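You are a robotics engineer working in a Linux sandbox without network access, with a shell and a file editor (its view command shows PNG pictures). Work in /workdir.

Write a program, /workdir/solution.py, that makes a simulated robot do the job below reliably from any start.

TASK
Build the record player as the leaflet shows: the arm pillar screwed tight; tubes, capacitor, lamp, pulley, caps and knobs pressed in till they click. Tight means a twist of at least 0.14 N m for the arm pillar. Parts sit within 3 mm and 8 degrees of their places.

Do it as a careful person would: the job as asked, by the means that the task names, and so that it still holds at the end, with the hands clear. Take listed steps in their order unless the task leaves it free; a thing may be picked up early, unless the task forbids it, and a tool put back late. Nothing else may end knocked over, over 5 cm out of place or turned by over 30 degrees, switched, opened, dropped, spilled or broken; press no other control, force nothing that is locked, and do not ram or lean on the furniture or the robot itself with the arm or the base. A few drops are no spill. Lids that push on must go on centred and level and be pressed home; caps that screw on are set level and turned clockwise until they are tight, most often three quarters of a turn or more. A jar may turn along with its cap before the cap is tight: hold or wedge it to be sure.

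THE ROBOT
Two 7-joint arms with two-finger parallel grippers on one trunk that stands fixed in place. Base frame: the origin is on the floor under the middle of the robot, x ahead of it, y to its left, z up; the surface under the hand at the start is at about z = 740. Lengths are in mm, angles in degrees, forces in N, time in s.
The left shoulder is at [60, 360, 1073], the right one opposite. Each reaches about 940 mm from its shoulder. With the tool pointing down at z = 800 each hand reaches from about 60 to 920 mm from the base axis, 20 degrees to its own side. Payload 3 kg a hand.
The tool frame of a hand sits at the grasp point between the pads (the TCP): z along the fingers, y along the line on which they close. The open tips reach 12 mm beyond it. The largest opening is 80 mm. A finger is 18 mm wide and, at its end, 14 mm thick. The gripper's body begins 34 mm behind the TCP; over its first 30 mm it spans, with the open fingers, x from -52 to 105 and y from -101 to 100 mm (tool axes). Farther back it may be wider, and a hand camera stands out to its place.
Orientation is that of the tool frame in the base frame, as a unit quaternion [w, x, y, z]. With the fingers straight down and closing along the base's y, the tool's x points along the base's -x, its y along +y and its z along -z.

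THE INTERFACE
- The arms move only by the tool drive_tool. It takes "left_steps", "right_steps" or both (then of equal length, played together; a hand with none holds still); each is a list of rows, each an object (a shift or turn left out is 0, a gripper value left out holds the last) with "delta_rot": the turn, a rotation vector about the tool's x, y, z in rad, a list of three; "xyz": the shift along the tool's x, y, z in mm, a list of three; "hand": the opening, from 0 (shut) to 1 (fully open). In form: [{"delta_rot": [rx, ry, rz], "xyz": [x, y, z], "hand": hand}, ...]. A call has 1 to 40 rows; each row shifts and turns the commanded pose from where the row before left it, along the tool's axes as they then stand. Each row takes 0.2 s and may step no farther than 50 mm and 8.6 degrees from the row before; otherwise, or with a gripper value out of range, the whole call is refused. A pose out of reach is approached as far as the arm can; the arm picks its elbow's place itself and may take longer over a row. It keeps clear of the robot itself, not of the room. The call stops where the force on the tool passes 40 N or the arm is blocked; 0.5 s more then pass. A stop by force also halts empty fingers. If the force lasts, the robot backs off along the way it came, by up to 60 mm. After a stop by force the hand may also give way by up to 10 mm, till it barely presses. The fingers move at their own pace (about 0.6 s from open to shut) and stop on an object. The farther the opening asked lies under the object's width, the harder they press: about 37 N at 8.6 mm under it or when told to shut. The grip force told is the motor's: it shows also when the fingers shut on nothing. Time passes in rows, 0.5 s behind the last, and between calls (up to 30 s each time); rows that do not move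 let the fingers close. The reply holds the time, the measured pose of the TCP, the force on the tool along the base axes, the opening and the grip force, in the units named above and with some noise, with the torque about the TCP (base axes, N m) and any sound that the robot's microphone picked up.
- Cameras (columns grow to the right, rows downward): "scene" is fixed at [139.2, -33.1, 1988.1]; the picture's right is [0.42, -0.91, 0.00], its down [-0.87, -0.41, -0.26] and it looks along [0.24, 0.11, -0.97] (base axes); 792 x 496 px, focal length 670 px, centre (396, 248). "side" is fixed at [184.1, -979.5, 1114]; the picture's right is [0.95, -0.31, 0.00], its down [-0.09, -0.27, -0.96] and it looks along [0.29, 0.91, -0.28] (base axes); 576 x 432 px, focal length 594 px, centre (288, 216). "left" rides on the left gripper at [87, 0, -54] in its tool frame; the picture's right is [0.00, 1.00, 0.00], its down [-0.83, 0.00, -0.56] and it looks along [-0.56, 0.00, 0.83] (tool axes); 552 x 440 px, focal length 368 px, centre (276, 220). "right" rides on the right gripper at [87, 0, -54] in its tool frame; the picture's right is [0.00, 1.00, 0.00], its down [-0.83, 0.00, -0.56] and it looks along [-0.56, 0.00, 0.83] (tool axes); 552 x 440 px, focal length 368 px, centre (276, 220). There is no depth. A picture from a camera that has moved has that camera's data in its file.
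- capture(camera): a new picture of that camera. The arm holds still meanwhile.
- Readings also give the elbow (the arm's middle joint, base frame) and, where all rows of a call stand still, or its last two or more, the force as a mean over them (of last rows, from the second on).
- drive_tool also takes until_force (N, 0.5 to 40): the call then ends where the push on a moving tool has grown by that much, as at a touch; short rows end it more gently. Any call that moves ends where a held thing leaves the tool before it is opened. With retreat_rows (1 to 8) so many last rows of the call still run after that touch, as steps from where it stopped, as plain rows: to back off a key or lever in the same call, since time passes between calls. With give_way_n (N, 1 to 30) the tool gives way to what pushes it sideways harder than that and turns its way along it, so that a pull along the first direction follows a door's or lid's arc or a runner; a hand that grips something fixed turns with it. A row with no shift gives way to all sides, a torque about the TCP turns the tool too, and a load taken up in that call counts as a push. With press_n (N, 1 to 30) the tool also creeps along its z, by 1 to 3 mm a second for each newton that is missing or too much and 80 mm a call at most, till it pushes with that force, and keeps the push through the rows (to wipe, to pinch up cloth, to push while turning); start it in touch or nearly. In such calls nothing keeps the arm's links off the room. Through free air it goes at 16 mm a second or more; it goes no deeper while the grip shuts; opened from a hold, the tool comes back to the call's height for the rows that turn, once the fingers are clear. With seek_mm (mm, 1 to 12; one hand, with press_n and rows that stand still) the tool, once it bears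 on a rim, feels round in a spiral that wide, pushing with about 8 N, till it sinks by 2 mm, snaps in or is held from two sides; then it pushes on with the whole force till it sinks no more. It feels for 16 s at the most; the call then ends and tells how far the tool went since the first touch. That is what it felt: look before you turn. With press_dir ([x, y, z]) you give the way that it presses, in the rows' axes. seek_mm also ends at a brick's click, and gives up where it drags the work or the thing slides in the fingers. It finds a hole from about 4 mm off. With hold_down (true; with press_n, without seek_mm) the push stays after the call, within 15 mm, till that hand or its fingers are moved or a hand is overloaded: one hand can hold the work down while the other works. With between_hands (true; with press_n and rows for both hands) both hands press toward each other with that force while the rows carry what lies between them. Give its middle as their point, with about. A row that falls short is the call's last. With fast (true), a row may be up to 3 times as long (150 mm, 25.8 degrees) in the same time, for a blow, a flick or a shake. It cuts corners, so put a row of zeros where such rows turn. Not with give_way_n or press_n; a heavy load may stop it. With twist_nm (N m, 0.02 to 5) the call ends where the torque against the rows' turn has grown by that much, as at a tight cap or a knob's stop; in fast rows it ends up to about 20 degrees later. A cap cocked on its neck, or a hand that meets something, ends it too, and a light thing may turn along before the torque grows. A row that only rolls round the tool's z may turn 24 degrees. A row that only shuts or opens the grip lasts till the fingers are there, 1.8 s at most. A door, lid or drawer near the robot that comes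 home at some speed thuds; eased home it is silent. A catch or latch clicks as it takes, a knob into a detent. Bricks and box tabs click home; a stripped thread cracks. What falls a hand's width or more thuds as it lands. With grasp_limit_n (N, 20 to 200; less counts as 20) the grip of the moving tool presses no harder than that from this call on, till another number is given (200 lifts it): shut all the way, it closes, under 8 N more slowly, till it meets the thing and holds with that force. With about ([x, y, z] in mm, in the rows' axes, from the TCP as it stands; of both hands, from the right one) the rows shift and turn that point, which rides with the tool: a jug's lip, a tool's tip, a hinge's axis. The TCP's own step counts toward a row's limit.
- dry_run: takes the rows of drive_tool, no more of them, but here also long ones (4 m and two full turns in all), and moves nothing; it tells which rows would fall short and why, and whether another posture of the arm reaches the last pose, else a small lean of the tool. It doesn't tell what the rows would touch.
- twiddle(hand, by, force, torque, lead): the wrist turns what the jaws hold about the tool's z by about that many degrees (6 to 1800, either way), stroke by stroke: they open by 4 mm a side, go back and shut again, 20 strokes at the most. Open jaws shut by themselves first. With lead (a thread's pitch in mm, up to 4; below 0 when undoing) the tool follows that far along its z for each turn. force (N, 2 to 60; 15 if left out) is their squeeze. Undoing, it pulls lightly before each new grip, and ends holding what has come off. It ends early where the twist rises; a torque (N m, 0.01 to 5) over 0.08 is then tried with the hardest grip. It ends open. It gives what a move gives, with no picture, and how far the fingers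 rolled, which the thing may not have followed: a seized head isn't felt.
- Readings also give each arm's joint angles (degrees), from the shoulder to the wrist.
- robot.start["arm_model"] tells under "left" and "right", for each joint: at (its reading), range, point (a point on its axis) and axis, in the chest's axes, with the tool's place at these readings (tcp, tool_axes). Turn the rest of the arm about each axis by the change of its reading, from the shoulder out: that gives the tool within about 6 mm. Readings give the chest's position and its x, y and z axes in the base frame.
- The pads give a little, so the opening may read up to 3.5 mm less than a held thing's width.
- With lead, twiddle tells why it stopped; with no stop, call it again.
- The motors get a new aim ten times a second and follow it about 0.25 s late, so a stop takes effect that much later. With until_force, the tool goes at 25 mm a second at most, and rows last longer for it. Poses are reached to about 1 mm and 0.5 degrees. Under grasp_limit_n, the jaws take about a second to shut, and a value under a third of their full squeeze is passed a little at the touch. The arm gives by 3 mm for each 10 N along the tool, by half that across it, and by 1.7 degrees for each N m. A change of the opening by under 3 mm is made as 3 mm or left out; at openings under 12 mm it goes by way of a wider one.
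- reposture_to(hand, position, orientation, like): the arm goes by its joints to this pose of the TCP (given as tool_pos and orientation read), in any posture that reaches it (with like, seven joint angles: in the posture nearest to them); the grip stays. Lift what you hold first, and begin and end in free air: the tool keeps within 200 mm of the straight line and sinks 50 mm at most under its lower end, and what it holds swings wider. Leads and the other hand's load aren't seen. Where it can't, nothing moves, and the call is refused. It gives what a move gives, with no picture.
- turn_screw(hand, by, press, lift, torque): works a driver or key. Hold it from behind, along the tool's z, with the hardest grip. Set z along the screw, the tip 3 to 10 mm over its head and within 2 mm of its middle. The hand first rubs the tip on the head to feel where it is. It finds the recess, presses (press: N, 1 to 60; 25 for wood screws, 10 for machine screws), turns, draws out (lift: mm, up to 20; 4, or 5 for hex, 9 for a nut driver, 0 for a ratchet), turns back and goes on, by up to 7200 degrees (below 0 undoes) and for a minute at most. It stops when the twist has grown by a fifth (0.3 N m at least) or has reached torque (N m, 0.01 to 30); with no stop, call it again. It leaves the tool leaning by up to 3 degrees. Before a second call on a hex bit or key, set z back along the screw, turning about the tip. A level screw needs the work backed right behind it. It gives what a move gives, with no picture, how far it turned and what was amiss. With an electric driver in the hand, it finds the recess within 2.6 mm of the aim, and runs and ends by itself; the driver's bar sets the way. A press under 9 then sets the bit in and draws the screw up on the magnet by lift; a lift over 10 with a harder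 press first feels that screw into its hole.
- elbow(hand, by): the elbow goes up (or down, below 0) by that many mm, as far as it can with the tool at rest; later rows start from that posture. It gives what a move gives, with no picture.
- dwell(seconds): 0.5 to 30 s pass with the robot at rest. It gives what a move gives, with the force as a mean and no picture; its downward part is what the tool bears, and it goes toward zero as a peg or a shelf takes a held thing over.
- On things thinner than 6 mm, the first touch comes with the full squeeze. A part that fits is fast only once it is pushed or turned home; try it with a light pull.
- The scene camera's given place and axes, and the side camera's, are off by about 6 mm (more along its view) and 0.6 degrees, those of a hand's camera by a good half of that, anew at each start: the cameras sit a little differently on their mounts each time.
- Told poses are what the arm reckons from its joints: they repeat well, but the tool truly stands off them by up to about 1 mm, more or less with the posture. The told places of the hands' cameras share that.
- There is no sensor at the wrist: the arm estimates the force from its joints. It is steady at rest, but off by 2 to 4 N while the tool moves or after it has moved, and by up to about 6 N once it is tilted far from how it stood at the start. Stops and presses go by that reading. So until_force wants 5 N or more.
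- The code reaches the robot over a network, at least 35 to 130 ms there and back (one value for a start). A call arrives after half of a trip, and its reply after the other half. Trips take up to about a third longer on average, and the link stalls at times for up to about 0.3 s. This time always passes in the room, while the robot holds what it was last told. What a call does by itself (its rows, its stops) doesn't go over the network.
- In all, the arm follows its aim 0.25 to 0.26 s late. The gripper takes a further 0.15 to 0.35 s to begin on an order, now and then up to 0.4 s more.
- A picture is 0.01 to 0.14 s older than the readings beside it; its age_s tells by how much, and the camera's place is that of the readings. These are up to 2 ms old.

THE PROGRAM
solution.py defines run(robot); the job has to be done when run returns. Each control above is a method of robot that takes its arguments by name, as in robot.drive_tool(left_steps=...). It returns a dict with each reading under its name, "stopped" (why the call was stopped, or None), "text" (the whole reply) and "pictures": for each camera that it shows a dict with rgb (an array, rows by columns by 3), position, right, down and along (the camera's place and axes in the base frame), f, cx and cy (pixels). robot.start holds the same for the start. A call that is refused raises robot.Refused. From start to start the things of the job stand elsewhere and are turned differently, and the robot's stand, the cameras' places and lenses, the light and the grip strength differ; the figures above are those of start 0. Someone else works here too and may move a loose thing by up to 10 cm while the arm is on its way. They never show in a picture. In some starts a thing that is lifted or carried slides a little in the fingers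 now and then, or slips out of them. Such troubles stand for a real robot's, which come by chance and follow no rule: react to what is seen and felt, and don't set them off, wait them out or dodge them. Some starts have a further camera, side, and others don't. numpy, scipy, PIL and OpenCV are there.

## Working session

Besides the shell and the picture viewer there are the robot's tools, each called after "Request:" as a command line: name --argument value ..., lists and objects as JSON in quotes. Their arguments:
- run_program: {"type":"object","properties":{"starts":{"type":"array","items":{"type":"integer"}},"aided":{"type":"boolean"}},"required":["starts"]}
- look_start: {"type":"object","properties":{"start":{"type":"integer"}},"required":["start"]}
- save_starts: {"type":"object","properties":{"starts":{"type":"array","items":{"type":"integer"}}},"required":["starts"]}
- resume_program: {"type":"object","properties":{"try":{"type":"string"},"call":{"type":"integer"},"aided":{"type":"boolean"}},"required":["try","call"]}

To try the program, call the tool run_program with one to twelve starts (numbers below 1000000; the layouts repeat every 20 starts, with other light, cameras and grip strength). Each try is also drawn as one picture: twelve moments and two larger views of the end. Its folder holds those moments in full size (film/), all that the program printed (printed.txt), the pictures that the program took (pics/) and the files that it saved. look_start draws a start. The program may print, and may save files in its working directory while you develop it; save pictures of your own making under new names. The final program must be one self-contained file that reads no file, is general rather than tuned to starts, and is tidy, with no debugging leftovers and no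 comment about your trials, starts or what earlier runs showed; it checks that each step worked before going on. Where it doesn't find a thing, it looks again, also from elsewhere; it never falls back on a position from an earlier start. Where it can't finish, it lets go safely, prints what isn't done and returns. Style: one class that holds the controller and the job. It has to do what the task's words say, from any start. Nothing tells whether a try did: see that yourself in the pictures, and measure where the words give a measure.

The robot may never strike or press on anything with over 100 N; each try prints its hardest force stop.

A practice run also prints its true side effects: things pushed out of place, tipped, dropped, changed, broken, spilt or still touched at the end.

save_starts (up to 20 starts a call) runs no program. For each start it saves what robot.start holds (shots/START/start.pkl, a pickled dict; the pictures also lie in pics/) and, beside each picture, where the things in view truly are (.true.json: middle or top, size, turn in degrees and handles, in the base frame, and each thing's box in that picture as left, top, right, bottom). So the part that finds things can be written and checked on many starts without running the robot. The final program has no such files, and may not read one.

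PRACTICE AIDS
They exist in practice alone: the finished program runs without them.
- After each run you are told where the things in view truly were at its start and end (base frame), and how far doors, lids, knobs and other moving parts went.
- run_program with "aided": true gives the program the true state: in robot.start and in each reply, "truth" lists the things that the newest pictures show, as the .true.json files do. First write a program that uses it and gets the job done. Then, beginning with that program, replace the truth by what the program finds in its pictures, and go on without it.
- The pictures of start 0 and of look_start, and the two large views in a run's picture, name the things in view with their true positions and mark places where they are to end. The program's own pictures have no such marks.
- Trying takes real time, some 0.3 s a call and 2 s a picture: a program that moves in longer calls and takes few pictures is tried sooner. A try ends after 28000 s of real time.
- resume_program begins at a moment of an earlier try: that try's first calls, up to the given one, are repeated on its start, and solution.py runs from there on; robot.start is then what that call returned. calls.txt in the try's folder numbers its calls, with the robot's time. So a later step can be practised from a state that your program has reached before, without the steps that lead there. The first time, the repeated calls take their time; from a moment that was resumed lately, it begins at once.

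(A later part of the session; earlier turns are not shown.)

```bash
cd /workdir; cat src/50_plan.py
```

```text
    # ------------------------------------------------------------------ choosing grasps

    @cache
    def holds(self, name, from_below=False):
        """The ways to hold a kind of part, in groups of one orientation: the tool's poses in its frame."""
        model, groups = KINDS[name], []
        body = Record(shape=HAND, p=np.zeros(3), R=np.eye(3))
        surface = self.skin(model.shape[:3] if name == "platter" else model.shape, 3.0)
        pitches = range(95, 270, 5) if from_below else range(-10, 21, 5) if name == "platter" else range(-90, 91, 5)
        for grip in model.grips:
            fingers = Record(shape=mirrored(grip.width, fingertip(around=2.0) + STEM), p=np.zeros(3), R=np.eye(3))
            line = grip.at + np.outer(np.arange(grip.z0 + 0.25, grip.z1, 0.5), UP)
            heights = np.arange(grip.z0, grip.z1 + 9, 1.0 if grip.z1 - grip.z0 < 22 else 2.5) - 8 * from_below
            shifts = np.stack(np.meshgrid([0.0, -2.5, 2.5, -5.0, 5.0, -7.0, 7.0, -8.5, 8.5], 0.0, heights), -1).reshape(-1, 3)
            places = grip.at + shifts @ turn("z", grip.yaw).T
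            near = surface[np.linalg.norm(surface[:, :2] - grip.at[:2], axis=1) < 45]
            for pitch in pitches:
                R = turn("z", grip.yaw) @ turn("y", pitch) @ TOOL_DOWN
                local = (line - places[:, None]) @ R
                touch = (np.abs(local[..., 0]) < 8) & (local[..., 2] > -6) & (local[..., 2] < 11)
                length = touch.sum(1) / 2
                middle = (local * touch[..., None]).sum(1) / np.maximum(touch.sum(1), 1)[:, None]
                cost = grip.cost + 5 * np.exp(-(length - 4) / 2.5) + ((middle - [0, 0, 3]) ** 2).sum(1) / 40
                cost += np.abs(shifts[:, 0]) / 10 + np.abs(places[:, 2] - surface[:, 2].mean()) / 30 + min(abs(pitch - 4), 90) / 30
                good = np.flatnonzero(length >= 4)
                own = (near - places[good, None]) @ R
                good = good[(self.distance(own, [body], 5.0).min(1) > 4) & (self.distance(own, [fingers], 1.0).min(1) > -0.7)]
                if len(good):
                    groups.append(Record(R=R, p=places[good], cost=cost[good], width=grip.width, firm=grip.cost < SHAKY))
        return sorted(groups, key=lambda group: group.cost.min())

    def rough_holds(self, part):
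        """Holds from above at any heading, askew or by the ends, which do for shifting a part however it lies."""
        R, groups = self.ways(part)[0], []
        surface, axis = self.skin(part.shape, 2.0) @ R.T, R[:, 2 if abs(R[2, 2]) < 0.9 else 0]
        height = max(surface[:, 2].mean(), surface[:, 2].max() - 28)
        upper = surface[surface[:, 2] > height - 12]
        middle = np.r_[upper[:, :2].mean(0), height]
        uprights = turn("z", np.arange(0, 360, 15.0)[:, None] + math.degrees(math.atan2(axis[1], axis[0]))) @ TOOL_DOWN
        spans = np.array([np.percentile(local[np.abs(local[:, 0]) < 11, 1], [0, 100]) for local in (upper - middle) @ uprights])
        widths = np.ptp(spans, axis=1)
        excesses = widths - ndimage.minimum_filter(widths, 7, mode="wrap")
        shifts = np.stack(np.meshgrid([0.0, -3, 3, -5.5, 5.5], 0.0, -np.arange(0.0, 9.0)), -1).reshape(-1, 3)
        for upright, span, width, excess in zip(uprights, spans, widths, excesses):
            places = (middle + (shifts + [0, span.mean(), 0]) @ upright.T) @ R
            cost = SHAKY + excess / 6 + np.abs(shifts) @ [0.4, 0, 0.25]
            groups += [Record(R=R.T @ upright @ turn("y", lean), p=places, cost=cost + abs(lean) / 24, width=width, firm=False)
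                       for lean in range(-35, 36, 5) if excess < 19 and width + 2 * GAP < 80]
        return sorted(groups, key=lambda group: group.cost[0])

    @staticmethod
    def ways(part):
        """The orientations that come to the same for a resting part; on a free spot any heading will do."""
        if part.name not in KINDS:
            return part.R[None]
        symmetry, anyhow = KINDS[part.name].symmetry, getattr(part, "anyhow", False)
        headings = turn("z", np.arange(0, 360, 10.0)[:, None])
        if not symmetry and abs(part.R[2, 2]) > 0.9:
            return part.R @ headings
        if symmetry:
            ways = part.R @ turn("z", np.arange(0, 360, 360 / symmetry)[:, None])
        else:
            level = unit(np.cross(UP, part.R[:, 2]))
            rolls = np.add.outer([0, 180], [0] if anyhow else [0, -6, 6, -12, 12, -18, 18]).reshape(-1, 1)
            ways = np.column_stack([np.cross(level, part.R[:, 2]), level, part.R[:, 2]]) @ turn("z", rolls)
        return (headings[::2, None] @ ways).reshape(-1, 3, 3) if anyhow else ways

    def relief(self, middle, things, half=260):
        """The height of everything round a point, a cell to the mm, widened by each of the margins."""
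        eye = Record(p=np.r_[middle[:2], 1e5], R=np.diag([1.0, -1.0, -1.0]), f=1e5 - self.table, centre=np.full(2, half))
        pixels = np.stack(np.meshgrid(*[np.arange(2 * half + 1.0)] * 2), -1).reshape(-1, 2)
        depth = self.cast(eye, pixels, things)[0]
        heights = (eye.p[2] + depth * self.rays(eye, pixels)[:, 2]).reshape(2 * half + 1, -1).astype(np.float32)
        widened = {}
        for margin in (1, 2, 3, 5, 8, 12):
            disc = np.hypot(*np.mgrid[-margin:margin + 1, -margin:margin + 1]) <= margin + 0.5
            widened[margin] = cv2.dilate(heights, disc.astype(np.uint8))
        return Record(middle=middle, half=half, heights=widened, top=heights.max())

    @staticmethod
    def headroom(relief, margin, points):
        """How far the lowest of each set of points stays above the widened relief."""
        column = np.clip(points[..., 0] - relief.middle[0] + relief.half + 0.5, 0, 2 * relief.half).astype(int)
        row = np.clip(relief.middle[1] - points[..., 1] + relief.half + 0.5, 0, 2 * relief.half).astype(int)
        return (points[..., 2] - relief.heights[margin][row, column]).min(-1)

    @cache
    def finger_skin(self, opening, stroke):
        return self.skin(mirrored(opening, fingertip(stroke) + STEM), 4.0)

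    def crowding(self, relief, p, R, opening, stroke=GAP + 0.5):
        """What it costs to bring the hand straight down to each of these places and shut it by a stroke (inf where it would touch)."""
        cost = np.zeros(len(p))
        groups = [(self.hand_skin[::17], HAND_ROOM[:1]), (self.finger_skin(opening, stroke), FINGER_ROOM), (self.hand_skin, HAND_ROOM)]
        for points, levels in groups:
            points = points @ R.T
            points = points[points[:, 2] < relief.top + 12 - p[:, 2].min()]
            left = np.flatnonzero(np.isfinite(cost))
            if len(points) and len(left):
                placed = (p[left, None] + points).astype(np.float32)
                for margin, room, price in levels:
                    cost[left[self.headroom(relief, margin, placed) < room]] += price
        return cost

    def stations(self, part, relief, hold, unseen):
        """For each way round of a resting part and each place of a hold: the cost of having the hand there."""
        costs = []
        for R in self.ways(part):
            p, tool = part.p + hold.p @ R.T, R @ hold.R
            cost = np.full(len(p), np.inf)
            if tool[2, 2] < -0.1 and abs(tool[2, 1]) < 0.45:
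                cost = self.crowding(relief, p, tool, hold.width + 2 * GAP) + 10 * abs(tool[2, 1])
                if unseen and np.isfinite(cost).any():
                    eye = p + tool @ self.arms[0].camera.p + NEAR * UP
                    sight = eye[:, None] + np.linspace(0, 0.85, 25)[:, None] * (p - eye)[:, None]
                    cost += unseen * (self.headroom(relief, 2, sight) < 5)
            costs.append(cost)
        return np.array(costs)

    def plan(self, ends, holds, others, worst=np.inf, arms=None):
        """The cheapest way for one hand to hold a part in each of these poses in turn, or None."""
        reliefs, best = [self.relief(end.p, others + self.columns) for end in ends], None
        for hold in map(copy, holds):
            costs = []
            for end, relief in zip(ends, reliefs):
                hopeful = hold.cost + sum(cost.min(0) for cost in costs) < worst
                hold.p, hold.cost, costs = hold.p[hopeful], hold.cost[hopeful], [cost[:, hopeful] for cost in costs]
                if hopeful.any():
                    costs.append(self.stations(end, relief, hold, 2.0 * (end is not ends[-1])))
            if len(hold.p) and (hold.cost + sum(cost.min(0) for cost in costs)).min() < worst:
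                for arm in arms or self.arms:
                    found = self.best_postures(arm, hold, ends, costs, others)
                    if found and found.cost < worst:
                        best, worst = found, found.cost
        if best:
            best.gaps = [self.widest_gap(best, end.p, way, relief) for end, way, relief in zip(ends, best.ways, reliefs)]
        return best

    def best_postures(self, arm, hold, ends, costs, others):
        """Adds the arm's part to the costs of a hold's stations, and picks the cheapest of them."""
        place, chosen = np.argmin(hold.cost + sum(cost.min(0) for cost in costs)), []
        for end, cost in zip(ends, costs):
            free = np.isfinite(cost).any(1)
            ways, tried = self.ways(end)[free], hold.p if len(cost) == 1 else hold.p[[place]]
            p, R = (end.p + tried @ ways.swapaxes(1, 2)).reshape(-1, 3), np.repeat(ways @ hold.R, len(tried), 0)
            q, strain = self.postures(arm, p, R)
            above, reached = self.inverse(arm, p + HOVER * UP, R, q, 10)
            gaps = np.minimum(self.arm_gaps(arm, q, others), self.arm_gaps(arm, above, others))
            strain += self.strain(arm, above) / 2 + np.where(reached & (gaps > 8), 3 * np.exp(-np.abs(gaps) / 15), np.inf)
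            total = cost[free] + (strain + self.blame(arm, p, R)).reshape(len(ways), -1)
            best = total.argmin(0)
            chosen.append((total.min(0), ways[best], above[best + np.arange(len(tried))]))
        total = hold.cost + sum(end[0] for end in chosen)
        place = total.argmin()
        if not np.isfinite(total[place]):
            return None
        return Record(arm=arm, cost=total[place], p=hold.p[place], R=hold.R, width=hold.width, firm=hold.firm, ends=ends,
                      ways=[end[1][place] for end in chosen], hovers=[end[2][place] for end in chosen])

    def blame(self, arm, p, R):
        """The further cost of poses of the tool like those in which something has gone wrong."""
        return 3.0 * sum((np.linalg.norm(p - failure.p, axis=1) < 25) & ((R * failure.R).sum((1, 2)) > 2.85)
                         for failure in self.failures if failure.arm is arm)

    def widest_gap(self, plan, place, way, relief):
        """The most room beside each pad that brings the fingers no nearer to anything than is safe."""
        gaps = [min(gap, (80 - plan.width) / 2) for gap in (8.0, 6.0, 4.5, GAP)]
        costs = [self.crowding(relief, (place + way @ plan.p)[None], way @ plan.R, plan.width + 2 * gap)[0] for gap in gaps]
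        return next(gap for gap, cost in zip(gaps, costs) if cost <= costs[-1] + 0.35 and cost < np.inf or gap == gaps[-1])

    def free_spots(self, part, near, others):
        """Open places on the table, a few on either side of the chassis, the handiest first."""
        grid = np.stack(np.meshgrid(np.arange(-120, 121, 20), np.r_[-520:-279:20, 280:521:20], -DECK_HEIGHT), -1).reshape(-1, 3)
        spots = self.deck.p + grid @ self.deck.R.T
        room = self.distance(spots + 10 * UP, others, 250.0) - np.ptp(self.bounds(part.shape), axis=0).max() / 2
        merit = np.minimum(room, 100) - np.linalg.norm(spots - near, axis=1) / 20 - np.linalg.norm(grid - [-30, 0, 0], axis=1) / 30
        chosen = []
        for spot in spots[room > 5][np.argsort(-merit[room > 5])]:
            gaps = [np.linalg.norm(spot - other) for other in chosen if abs(spot[1] - other[1]) < 400]
            if len(gaps) < 4 and min(gaps, default=np.inf) > 100:
                chosen.append(spot)
        return chosen

    def rests(self, part, near, others, poses):
        """The part in each of the resting poses on each free spot."""
        spots = self.free_spots(part, near, others)
        return [Record(name=part.name, shape=part.shape, p=spot + height * UP, R=R, anyhow=True, step=None)
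                for R, height in poses for spot in spots]

    def same_pose(self, part):
        """A part's axes as they are, and the height of its origin when it touches a level top like that."""
        R = self.ways(part)[0]
        return R, -(self.skin(part.shape, 2.0) @ R[2]).min()

    def plan_shift(self, part, rest, others, rough, worst=np.inf):
        """A plan to bring a part to a free spot, if need be by a rough hold."""
        holds = self.holds(part.name, part.R[2, 2] < -0.5) + (self.rough_holds(part) if rough else [])
        return self.plan([part, rest], holds, others, worst)

    def plan_move(self, part, step):
        """A plan to the seat if there is a good one, else to a spot on the table from which it will go better."""
        others, goal = self.things(but=part), self.seat(step)
        goal.p = goal.p + (step.short or -1.5 * step.clicks) * UP
        firm = [hold for hold in self.holds(part.name) if hold.firm]
        best = None if part.propped else self.plan([part, goal], firm, others)
        worst = best.cost - RELAY if best else np.inf
        poses = [pose for pose in self.resting_poses(part.name) if pose[0][2, 2] > max(part.R[2, 2] - 0.2, -0.5)]
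        for rest in self.rests(part, part.p, others, poses[:1] if best else poses) if worst > 4 else ():
            second = self.plan([rest, goal], firm, others, worst)
            if second:
                rest.R, rest.anyhow = second.ways[0], False
            if second or not best and rest.R[2, 2] > part.R[2, 2] + 0.5:
                rolls = not KINDS[part.name].symmetry and max(abs(part.R[2, 2]), abs(rest.R[2, 2])) < 0.2
                first = self.plan_shift(part, rest, others, rolls, worst - second.cost + SHAKY if second else np.inf)
                if first:
                    first.then = second  #D
                    first.cost += RELAY + (second.cost if second else RELAY)
                    first.firm &= not part.propped
                    return first
        return best or self.plan_away(part, part.p)

    def plan_away(self, part, place):
        """A plan to bring a part, as it lies, to a free spot away from a place; it has to be found anew there."""
        others = self.things(but=part)
        for rest in self.rests(part, part.p, others, [self.same_pose(part)]):
            plan = np.linalg.norm(rest.p - place) > 150 and self.plan_shift(part, rest, others, True)
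            if plan:
                plan.cost, plan.firm = plan.cost + 3 * RELAY, False
                return plan
        return None

    def nudges(self, part, foot, heading):
        """Poses of the shut hand, about the foot of a part, from which its fingertips would push it toward a heading."""
        body, (way, aside, _) = self.skin(part.shape, 2.0) @ part.R.T + part.p - foot, turn("z", heading).T
        heights, offsets, groups = np.linspace(3, max(3, 0.65 * body[:, 2].max()), 3), np.array([0, -3, 3, -6, 6, -8.5, 8.5]), []
        for quarter, pitch, roll in product((0, 90, 180, 270), range(-30, 31, 5), (0, -10, 10, -18, 18, -25, 25)):
            R, places = turn("z", heading + quarter) @ turn("y", pitch) @ turn("x", roll) @ TOOL_DOWN, []
            tips = self.finger_skin(0.0, 0.0) @ R.T
            for height in heights:
                p = (height - tips[:, 2].min()) * UP - TIP * R[:, 2] * [1, 1, 0]
                low = (tips + p)[tips[:, 2] + p[2] < body[:, 2].max() + 2]
                places += list(p + way * ((body @ way).min() - (low @ way).max() - 3) + np.outer(offsets, aside))
            if self.distance(foot + places[0] + self.hand_skin[::3] @ R.T, [part], 5.0).min() > 3:
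                cost = np.add.outer([0.0, 0.3, 1.0], offsets ** 2 / 25).ravel() + (abs(pitch) + abs(roll)) / 24
                groups.append(Record(R=R, p=np.array(places), cost=cost, width=0.0, firm=False))
        return sorted(groups, key=lambda group: group.cost[0])

    def plan_nudge(self, part):
        """A plan to push a part that the hand can't take to the nearest place where it can."""
        others, body = self.things(but=part), self.skin(part.shape, 3.0) @ part.R.T + part.p
        foot = np.r_[self.middle(part)[:2], body[:, 2].min()]
        body = body[body[:, 2] > foot[2] + 4]
        holds = self.holds(part.name, part.R[2, 2] < -0.5) + self.rough_holds(part)
        headings = list(np.arange(0, 360, 30) + np.degrees(rotvec(self.deck.R)[2]))
        for length in (25, 50, 75, 100, 125, 175):
            for heading in list(headings):
                shifts = np.outer(np.linspace(0, length, 1 + length // 25), turn("z", heading)[:, 0])
                room = self.distance(body + shifts[:, None], others, 3.0).min(1)
                borne = self.distance(foot + shifts - 3 * UP, others) < 0
                ends, plan = [Record(name="nudge", p=foot + shift, R=np.eye(3), step=None) for shift in shifts], None
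                if room.min() > room[0] - 1 and np.ptp(borne * 1) == 0 and self.distance(ends[-1].p, self.surroundings) > 40:
                    plan = self.plan(ends, self.nudges(part, foot, heading), others)
                pushed = Record(name=part.name, p=part.p + 0.8 * shifts[-1], R=part.R)
                if not plan:
                    headings.remove(heading)
                elif self.plan([pushed], holds, others, 2.5 * SHAKY):
                    plan.part, plan.cost = part, plan.cost + 6 * RELAY
                    return plan
        return None

    def plan_clearing(self, part):
        """A plan to take away the nearest loose neighbour of a part that the hand can't get at."""
        gaps = [(self.distance(self.middle(part)[None], [other], 200.0)[0], other) for other in self.loose if other is not part]
        plans = (self.plan_away(other, part.p) for gap, other in sorted(gaps, key=lambda item: item[0]) if gap < 130)
        return next(filter(None, plans), None)

    def seat(self, step):
        """The pose in which a step's part is to end."""
        base = next(thing for thing in [self.deck] + self.built if thing.name == step.on)
        return Record(name=step.name, shape=KINDS[step.name].shape, p=base.p + base.R @ step.place,
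                      R=base.R @ turn("z", step.yaw), base=base, step=step, tight=False, fast=False, propped=False)
```

```bash
cd /workdir; cat src/60_handle.py
```

```text
    # ------------------------------------------------------------------ taking and laying down

    def recheck(self, arm, part):
        """Looks at a part from the hand that is about to take it; tells whether it lies as was planned for."""
        view, others = self.look(arm), self.things(but=part)
        self.balance(view, self.things())
        found = [self.polish([view], part, others, least=0.15, freedom=(4, 4, 0.4, 0, 0, 8))]
        if found[0].sure < 0.55 and found[0].share < 0.8:
            self.balance(view, others)
            pose = max(self.resting_poses(part.name), key=lambda pose: pose[0][2] @ part.R[2])
            found += self.candidates([view], part.name, [pose], others, 1)
        seen = max(found, key=lambda new: new.sure - np.linalg.norm(new.p - part.p) / 1000)
        self.log('recheck', part.name, seen.sure, seen.share, seen.p - part.p, np.degrees(rotvec(seen.R @ part.R.T))[2], len(found))  #D
        if seen.sure < DOUBTFUL and seen.share < 0.75:
            self.forget(part)
            raise RuntimeError(f"the {part.name} isn't where it was")
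        if part.name in CAPS + RINGS and seen.R[:, 2] @ part.R[:, 2] < 0:
            self.reverse(seen)
        if part.name in CAPS + RINGS and seen.R[:, 2] @ part.R[:, 2] > 0.97:
            seen.p, seen.R = part.p + self.middle(seen) - self.middle(part), part.R
        ways = self.ways(seen)
        seen.p, seen.R = np.r_[seen.p[:2], part.p[2] if seen is found[0] else seen.p[2]], ways[(ways * part.R).sum((1, 2)).argmax()]
        if part.name in CAPS and self.bore_fit([view], seen, others) < -0.3:
            self.log('reversed')  #D
            self.reverse(seen)
        shift, angle = self.middle(seen) - self.middle(part), rotvec(seen.R @ part.R.T)
        part.p, part.R = seen.p, seen.R
        return np.linalg.norm(shift) < 3.5 and np.degrees(np.linalg.norm(angle)) < 4

    def pick(self, part, plan):
        """Takes a part up; tells whether it did, or found that the part's pose calls for a new plan."""
        arm, part.R = plan.arm, plan.ways[0]
        self.attempt = Record(arm=arm, p=part.p + part.R @ plan.p, R=part.R @ plan.R)
        self.travel(arm, plan.hovers[0])
        self.set_opening(arm, plan.width + 2 * plan.gaps[0], grasp_limit_n=200)
        for _ in range(2):
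            if not self.recheck(arm, part):
                self.withdraw(arm, self.attempt.p[2])
                return False
            p, R = part.p + part.R @ plan.p, part.R @ plan.R
            self.approach(arm, p + NEAR * UP, R)
        self.aim(arm, p + NEAR * UP, R)
        if self.lower(arm, p, R) > 1.5:
            raise RuntimeError(f"the fingers met something beside the {part.name}")
        self.pause(arm, 2)
        load = Record(name=part.name, shape=part.shape, p=(part.p - arm.p) @ arm.R, R=plan.R.T)
        load.p[1] = (-plan.p @ plan.R)[1]
        self.log('at grasp', (arm.p - p) @ R, np.degrees(rotvec(R.T @ arm.R)))  #D
        self.set_opening(arm, 0)
        self.log('grip', arm.width, plan.width, arm.force)  #D
        if not (-3.5 < arm.width - plan.width < 2.5 if plan.firm else arm.width > 3):
            self.set_opening(arm, plan.width + 2 * plan.gaps[0])
            self.forget(part)
            self.ghosts.append(part)
            raise RuntimeError(f"the fingers didn't close on the {part.name}")
        arm.load, load.width, load.gap = load, arm.width, plan.gaps[-1]
        self.forget(part)
        return True

    def withdraw(self, arm, level):
        """Brings the hand back to its waiting height above a level."""
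        if arm.p[2] < level + HOVER - 5:
            self.rise(arm, level + HOVER - arm.p[2])

    @staticmethod
    def carried(arm):
        """The load in the base frame."""
        return Record(name=arm.load.name, shape=arm.load.shape, p=arm.p + arm.R @ arm.load.p, R=arm.R @ arm.load.R,
                      propped=False)

    @staticmethod
    def carrying(arm, goal, height):
        """The tool's pose that has the load at a height above the goal."""
        R = goal.R @ arm.load.R.T
        return goal.p + height * UP - R @ arm.load.p, R

    def release(self, arm):
        """Lets go of the load and takes the hand up."""
        load, arm.load = arm.load, None
        self.set_opening(arm, load.width + 2 * load.gap + 1)
        self.rise(arm, HOVER)

    def put_down(self, plan):
        """Lays the load on a free spot of the table."""
        arm, rest = plan.arm, copy(plan.ends[-1])
        rest.R, arm.load.gap = plan.ways[-1], plan.gaps[-1]
        self.attempt = Record(arm=arm, p=rest.p + rest.R @ plan.p, R=rest.R @ plan.R)
        self.carry(arm, *self.carrying(arm, rest, 0), plan.hovers[-1])
        short = self.lower(arm, *self.carrying(arm, rest, -1.5), 6)
        self.log('put down', rest.p, short)  #D
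        if plan.firm and short < 5:
            self.loose.append(self.carried(arm))
            self.loose[-1].p[2], self.loose[-1].R = rest.p[2], rest.R
        else:
            self.mishap = rest.p
        self.release(arm)

    def nudge(self, plan):
        """Pushes a part along with the shut fingertips; it has to be found anew afterward."""
        arm, (start, *_, end) = plan.arm, plan.ends
        self.attempt = Record(arm=arm, p=start.p + plan.p, R=plan.R)
        self.travel(arm, plan.hovers[0])
        self.set_opening(arm, 0)
        self.approach(arm, self.attempt.p + NEAR * UP, plan.R)
        self.aim(arm, self.attempt.p + NEAR * UP, plan.R)
        if self.lower(arm, self.attempt.p, plan.R) > 1.5:
            raise RuntimeError(f"the fingers met something beside the {plan.part.name}")
        self.forget(plan.part)
        self.mishap = end.p
        self.approach(arm, end.p + plan.p, plan.R)
        self.rise(arm, HOVER)

    def set_aside(self, arm):
        """Lays down a load that can't go on to its seat; from just above the table if the fingers are in the way."""
        load, others = arm.load, self.things()
        poses = sorted(self.resting_poses(load.name), key=lambda pose: -pose[0][2, 2]) + [self.same_pose(self.carried(arm))]
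        for lift in (0, 3, 10):
            hold = Record(R=load.R.T, p=-load.p[None] @ load.R, cost=np.zeros(1), width=load.width, firm=not lift)
            for rest in self.rests(load, arm.p, others, [(R, height + lift) for R, height in poses]):
                plan = self.plan([rest], [hold], others, arms=[arm])
                if plan and not self.blame(arm, (rest.p + plan.ways[0] @ plan.p)[None], (plan.ways[0] @ plan.R)[None]):
                    return self.put_down(plan)
        raise RuntimeError(f"there is nowhere to lay down the {load.name}")

    # ------------------------------------------------------------------ seating

    def see_seat(self, arm, view, seat):
        """Measures where the seat lies for this hand in this posture."""
        base = copy(seat.base)
        others = self.things(but=seat.base) + ([self.carried(arm)] if arm.load else [])
        share = self.fit([view], base, others, (1, 1, 0.2, 0, 0, 0 if seat.base is self.deck else 1), (6, 4, 3, 2, 1.5))
        self.log('seat', share, base.p + base.R @ seat.step.place - seat.p)  #D
        if share > 0.4:
            seat.p = base.p + base.R @ seat.step.place

    def press(self, arm, force, calm, rows=10, **more):
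        """Pushes straight down, yielding to what pushes the tool sideways more than it did in free air."""
        aside = (arm.force - calm) * [1, 1, 0]
        shift = unit(aside) * np.clip(0.15 * (np.linalg.norm(aside) - 3), 0, 1.5)
        steps = [{"xyz": (shift @ arm.R).tolist()}] + [{"xyz": [0, 0, 0]}] * (rows - 1)
        self.drive(arm, steps, press_n=force, press_dir=(-arm.R[2]).tolist(), **more)
        self.note(arm, f'press {force}', self.last)  #D

    def bear_down(self, arm, floor, step, calm):
        """Pushes ever harder till the part clicks, or the tool is down at the floor, or it sinks no more; then eases off."""
        force, most = 12, 12 if step.screws or step.on != "chassis" else 30
        for _ in range(16):
            if self.clicked() or arm.p[2] < floor + (-4.0 if step.clicks else 0.7):
                break
            before = arm.p[2]
            self.press(arm, force, calm)
            sunk = before - arm.p[2]
            if force >= most and sunk < 0.3:
                break
            if sunk < 5:
                force = min(force + 6, most)
        self.drive(arm, [{"xyz": (GIVE * ((arm.force - calm) @ arm.R)).tolist()}, {"xyz": [0, 0, 0]}])
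        self.note(arm, 'after', self.last)  #D

    def clicked(self):
        """Whether the part has been heard to snap in, and not to pop out again."""
        return self.heard.rfind("snap") > self.heard.rfind("pop")

    def insert(self, plan):
        """Brings the load onto its pin or into its socket, presses it down and lets it go."""
        arm, step = plan.arm, plan.ends[-1].step
        seat = self.seat(step)
        seat.R = plan.ways[-1]
        self.attempt = Record(arm=arm, p=seat.p + seat.R @ plan.p, R=seat.R @ plan.R)
        self.carry(arm, *self.carrying(arm, seat, step.lead + 14), plan.hovers[-1])
        self.approach(arm, *self.carrying(arm, seat, step.lead + 14))
        self.see_seat(arm, self.look(arm), seat)
        self.aim(arm, *self.carrying(arm, seat, step.lead + 4))
        calm, floor, self.heard = arm.force, self.carrying(arm, seat, 0)[0][2], ""
        self.focus = seat  #D
        self.built.append(self.seat(step))
        for height, stride in ((step.lead - 6, GENTLE), (5, CAUTIOUS), (-2, GENTLE)):
            height = max(height, step.short or -2)
            if arm.p[2] > floor + height + 0.5:
                reply = self.glide(arm, *self.carrying(arm, seat, height), stride, until_force=8)
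                self.note(arm, f'down {height:.1f} {bool(reply["stopped"])}', reply)  #D
                if reply["stopped"]:
                    break
        if arm.p[2] > floor + max(0.6 * step.lead, step.lead - 5, step.short + 1.5):
            if seat.base is self.deck:
                self.press(arm, 12, arm.force, 1, seek_mm=3)
            if arm.p[2] > floor + step.lead - 1.5 and not self.clicked():
                self.built.pop()
                raise RuntimeError(f"the {step.name} stands on the rim of its seat")
        if not step.short:
            self.bear_down(arm, floor, step, calm)
        self.look(arm)  #D
        self.release(arm)

    def inspect(self, seat):
        """The part that should be on a seat, as it is seen from two sides, or failing that from two others."""
        others, found = self.things(but=seat), []
        poses = [(height, 0) for height in np.arange(0, seat.step.lead + 2, 3)]
        swings = [(height, swing) for height in (0, 3) for swing in np.arange(-70, 70, 1.5) if KINDS[seat.name].symmetry == 1]
        for distance, slant, yaw in ((190, 40, None), (240, 15, 45)):
            views = self.look_twice(self.middle(seat), distance, slant, yaw)
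            for view in views:
                deck = copy(self.deck)
                if self.fit([view], deck, self.things(but=self.deck), (1, 1, 1, 0, 0, 0), (4, 3, 2)) > 0.4:
                    view.p = view.p + self.deck.p - deck.p
                self.balance(view, others)
            for height, swing in poses:
                part = copy(seat)
                part.p, part.R = seat.p + height * UP, turn("z", swing) @ seat.R
                found.append(self.judge(views, part, others, (4, 3, 2, 2), (1.5, 1.5, 2, 2, 2, 2), 0.15))
            seen, poses = max(found, key=lambda part: part.sure + part.share / 2), poses + swings
            if seen.share > THERE + 0.06:
                break
        around = rotvec(seen.R @ seat.R.T) * [1, 1, bool(KINDS[seat.name].symmetry)]
        shift = self.middle(seen) - self.middle(seat)
        seen.height, seen.aside, seen.askew = shift[2], np.hypot(*shift[:2]), np.degrees(np.linalg.norm(around))
        self.log('inspect', seat.name, seen.sure, seen.share, 'h', seen.height, 'aside', seen.aside, 'askew', seen.askew, len(found))  #D
        return seen

    def come_down_on(self, seat, height, opening):
        """Brings an upright hand to just above a height over a seat; gives the arm and the tool's pose at that height."""
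        p, others = seat.p + height * UP, self.things(but=seat)
        relief, R = self.relief(p, others), turn("z", np.arange(0, 360, 10.0)[:, None]) @ TOOL_DOWN
        crowding, places = np.concatenate([self.crowding(relief, p[None], way, opening, 0.0) for way in R]), np.tile(p, (len(R), 1))
        found = []
        for arm in self.arms:
            q, cost = self.postures(arm, places, R)
            above, reached = self.inverse(arm, places + HOVER * UP, R, q, 10)
            cost += crowding + self.strain(arm, above) + self.blame(arm, places, R)
            cost[~reached | (self.arm_gaps(arm, q, others) < 8)] = np.inf
            found.append((cost.min(), arm, above[cost.argmin()], R[cost.argmin()]))
        cost, arm, q, R = min(found, key=lambda item: item[0])
        if not np.isfinite(cost):
            raise RuntimeError(f"the hand can't come down on the {seat.name}")
        self.attempt = Record(arm=arm, p=p, R=R)
        self.travel(arm, q)
        self.set_opening(arm, opening)
        self.approach(arm, p + 45 * UP, R)
        here = copy(seat)
        self.see_seat(arm, self.look(arm), here)
        return arm, here.p + height * UP, R

    def push_home(self, seat, height):
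        """Presses with the fingertips on the top of a part that stands this high above its place."""
        top = max(solid.high[2] for solid in seat.shape if (solid.low[:2] < 15).all() and (solid.high[:2] > -15).all())
        arm, p, R = self.come_down_on(seat, height + top + TIP, 12.5 if seat.step.lead > top else 0.0)
        self.approach(arm, p + 8 * UP, R)
        self.aim(arm, p + 6 * UP, R)
        calm = arm.force
        self.focus = Record(p=p - height * UP)  #D
        self.lower(arm, p - 2 * UP, R)
        self.log('top', arm.p - p)  #D
        self.bear_down(arm, p[2] - height, seat.step, calm)
        self.rise(arm, HOVER + height)

    def tighten(self, seat):
        """Turns the pillar down on its stud till the twist is reached; one that has seized early is undone first."""
        arm, p, R = self.come_down_on(seat, seat.shape[1].z1, 40.0)
        self.aim(arm, p + 40 * UP, R)
        if self.lower(arm, p, R) > 1.5:
            raise RuntimeError(f"the fingers met something beside the {seat.name}")
        if seat.tight:
            self.command("twiddle", hand=arm.side, by=-720, force=30, lead=-THREAD)
        for _ in range(3):
            reply = self.command("twiddle", hand=arm.side, by=900, force=30, torque=TWIST, lead=THREAD)
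            self.focus = Record(p=p); self.note(arm, 'twiddle', reply)  #D
            seat.tight = "rose to the torque" in reply["text"]
            if seat.tight:
                break
        self.rise(arm, HOVER)

    def make_fast(self, seat):
        """Sees to it that a part which was let go on its seat has clicked, is tight or is seen to be down."""
        step, before = seat.step, np.inf
        if step.screws and not seat.tight:
            self.tighten(seat)
        for _ in range(4):
            if step.clicks and self.clicked():
                return
            seen = self.inspect(seat)
            there, down = seen.share > THERE or seat.tight, seen.height < step.slack
            stuck = not down and not step.screws and seen.height > before - 1
            if not there or stuck or seen.aside > 2.7 or seen.askew > 6:
                self.built = [other for other in self.built if other is not seat]
                self.loose += [seen] * there
                raise RuntimeError(f"the {step.name} isn't on its seat")
            if down and not step.clicks and seat.tight == step.screws:
                seat.p, seat.R = np.r_[seen.p[:2], seat.p[2]], turn("z", np.degrees(rotvec(seen.R @ seat.R.T)[2])) @ seat.R
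                return
            before = seen.height
            if step.screws:
                self.tighten(seat)
            else:
                self.push_home(seat, seen.height)
        if not (step.clicks and self.clicked()):
            self.doubts.append(f"the {step.name} is in its place, but hasn't been felt or heard to go fully home")
```

```bash
cd /workdir; cat src/70_job.py src/99_run.py; cat dev/build.py
```

```text
    # ------------------------------------------------------------------ the job

    def get_bearings(self):
        """Finds the chassis, the leaflet and all the parts, and sets the cameras right."""
        self.park()
        for shift in (0, 60, -60):
            views = self.survey(shift)
            self.deck = self.find_deck(views) or self.deck
            self.leaflet = self.deck and self.find_leaflet(views)
            if self.leaflet:
                break
        if not self.deck:
            raise RuntimeError("the chassis isn't to be seen")
        self.surroundings = [Record(shape=SURROUNDINGS, p=self.deck.p, R=self.deck.R)]
        self.calibrate()
        for view in views:
            self.mount(view)
        self.leaflet = self.find_leaflet(views) or self.leaflet
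        views = self.scan()
        if self.leaflet:
            self.fit(views, self.leaflet, [self.deck], (3, 3, 0.5, 0, 1, 1), (4, 3, 2), self.heading(self.leaflet))
        self.examine(views, fallen=False)
        self.search(self.missing())

    def examine(self, views, fallen=True):
        """Takes stock by these pictures; looks more closely at what they newly show but not clearly, and at the ends of fallen caps."""
        known = list(self.loose)
        self.take_stock(views, fallen, FAINT)
        for part in [part for part in self.loose if all(part is not old for old in known)]:
            sides = [(15, None)] if part.sure < CLEAR else []
            if fallen and part.name in CAPS and (sides or abs(part.R[2, 2]) < 0.9):
                sides += [(46, 0), (46, 180)]
            closer = [view for slant, yaw in sides for view in self.look_twice(self.middle(part), 220, slant, yaw)]
            if closer:
                self.forget(part)
                self.take_stock(closer, fallen, DOUBTFUL)

    def search(self, names):
        """Looks over the whole table from one side after another, till none of these parts is missing."""
        for yaw, slant in ((70, 24), (-70, 24), (0, 0), (0, 34)):
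            if any(name in self.missing() for name in names):
                self.examine(self.scan(yaw, slant))

    def follow_deck(self, views):
        """Takes note of it if the chassis has been pushed aside, with all that is built on it."""
        found, old = [], copy(self.deck)
        for x, y, yaw in [(0, 0, 0)] + list(product((-30, -15, 0, 15, 30), (-30, -15, 0, 15, 30), (-6, 0, 6))):
            deck = Record(shape=DECK, p=old.p + [x, y, 0], R=turn("z", yaw) @ old.R)
            found.append((self.fit(views, deck, self.built + self.loose, (6, 6, 0, 0, 0, 2), (14, 10, 6, 4, 3, 2)), deck))
            if found[0][0] > 0.55:
                break
        share, deck = max(found, key=lambda item: item[0])
        change = deck.R @ old.R.T
        self.log('deck', found[0][0], share, deck.p - old.p, np.degrees(rotvec(change))[2])  #D
        if share > 0.5 and np.linalg.norm(deck.p - old.p) + 120 * np.linalg.norm(rotvec(change)) > 2:
            for thing in [self.deck] + self.built:
                thing.p, thing.R = deck.p + change @ (thing.p - old.p), change @ thing.R

    def recover(self):
        """Frees the hands after a mishap, and sees how things lie round it and on the chassis."""
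        self.clear_hands()
        views = self.look_twice(self.mishap, 280, 15)
        overhead = self.look_twice(self.deck.p, 330, 15)
        self.follow_deck(overhead)
        self.examine(views + overhead)
        for distance, yaw in ((240, 135), (340, -135)):
            if self.missing():
                self.examine(self.look_twice(self.mishap, distance, 25, yaw))
        for seat in self.built:
            if seat.name == "tone arm" and self.distance(self.mishap[None], [seat], 200.0)[0] < 150:
                seat.fast = False
        self.mishap = None

    def choose(self, step):
        """The plan that best brings a step on: its part to the seat, or to a handier spot, or a neighbour out of its way."""
        parts = [part for part in self.loose if part.name == step.name]
        plans = list(filter(None, [self.plan_move(part, step) for part in parts]))
        plans = plans or list(filter(None, map(self.plan_nudge, parts))) or list(filter(None, map(self.plan_clearing, parts)))
        if not plans:
            self.mishap = self.middle(parts[0])
            self.forget(parts[0])
            self.ghosts.append(parts[0])
            raise RuntimeError(f"there is no way to take the {step.name}")
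        return min(plans, key=lambda plan: plan.cost)

    def clear_hands(self):
        """Takes the hands up from wherever they are, and lays down what they hold."""
        for arm in self.arms:
            if self.path_gaps(arm, arm.q[None], self.other(arm).q)[0] < 40 and arm.p[2] < self.table + 250:
                self.rise(arm, HOVER)
            if arm.load:
                self.set_aside(arm)

    def steps_left(self):
        return [step for step in STEPS if not any(seat.step is step and seat.fast for seat in self.built)]

    def seated(self, step):
        return next((seat for seat in self.built if seat.step is step), None)

    def find(self, step):
        """Tells whether a step's part is known or can be found: lying about, or fallen onto its very seat."""
        if not self.seated(step) and all(part.name != step.name for part in self.loose):
            if self.inspect(self.seat(step)).share > THERE + 0.06:
                self.built.append(self.seat(step))
            else:
                self.search([step.name])
        return self.seated(step) or any(part.name == step.name for part in self.loose)

    def advance(self, step):
        """Brings a step on by one move of a part."""
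        if not self.seated(step):
            plan = self.choose(step)
            self.log('PLAN', plan.ends[0].name, plan.arm.side, plan.cost, 'pitch', np.degrees(np.arctan2(plan.R[2, 0], -plan.R[2, 2])), plan.p, plan.width, np.array(plan.gaps), 'seat' if plan.ends[-1].step else 'relay')  #D
            if plan.ends[0].name == "nudge":
                return self.nudge(plan)
            if not self.pick(plan.ends[0], plan):
                return
            if not plan.ends[-1].step:
                return self.put_down(plan)
            self.insert(plan)
        self.make_fast(self.seated(step))
        self.seated(step).fast, self.heard = True, ""

    def assemble(self):
        """Does the leaflet's steps in their order; after a mishap it sees how things lie, and tries another way."""
        tries = Counter()
        while self.steps_left():
            step, self.attempt = self.steps_left()[0], None
            tries[id(step)] += 1
            if tries[id(step)] > TRIES:
                raise RuntimeError(f"the {step.name} won't go into its place")
            try:
                if self.mishap is not None:
                    self.recover()
                elif self.find(step):
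                    self.advance(step)
                else:
                    break
            except self.troubles as trouble:
                print(f"{step.name}: {trouble}")
                self.log('TROUBLE', step.name, trouble, __import__('traceback').format_exc() if isinstance(trouble, ValueError) else '')  #D
                self.failures += [self.attempt] * bool(self.attempt)
                tries[id(step)] += 0 if self.attempt else 5
                if self.mishap is None:
                    self.mishap = (self.attempt or self.seat(step)).p
        if self.steps_left():
            raise RuntimeError(f"the {step.name} isn't to be found")

    def build(self):
        """Does the whole job, and tells how it ended."""
        try:
            self.get_bearings()
            self.assemble()
        except self.troubles as trouble:
            self.doubts.append(f"{trouble}; not fitted: {', '.join(step.name for step in self.steps_left())}")
        try:
            self.clear_hands()
            self.final_look()  #D
            self.park()
        except self.troubles as trouble:
            self.doubts.append(f"the hands couldn't be taken away: {trouble}")
        for doubt in self.doubts:
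            print("Not done:", doubt)
        if not self.doubts:
            print(f"All {len(STEPS)} parts are fitted; the arm pillar was tightened to {TWIST} N m.")


def run(robot):
    RecordPlayerBuilder(robot).build()
"""build.py [final | EXPERIMENT.py]: writes solution.py"""
import sys,glob,re
def source(mode=None):
    fs=sorted(glob.glob('/workdir/src/*.py'))
    body=''.join(open(f).read() for f in fs if not f.endswith('99_run.py'))
    tail=''.join(open(f).read() for f in fs if f.endswith('99_run.py'))
    if mode=='final':
        return ''.join(l for l in (body+tail).splitlines(True) if not l.rstrip().endswith('#D'))
    return body+open('/workdir/dev/hooks.py').read()+(tail if not mode else '\n\n'+open(mode).read())
if __name__=='__main__':
    s=source(sys.argv[1] if len(sys.argv)>1 else None); compile(s,'solution.py','exec'); open('/workdir/solution.py','w').write(s); print(len(s.splitlines()),'lines')
```

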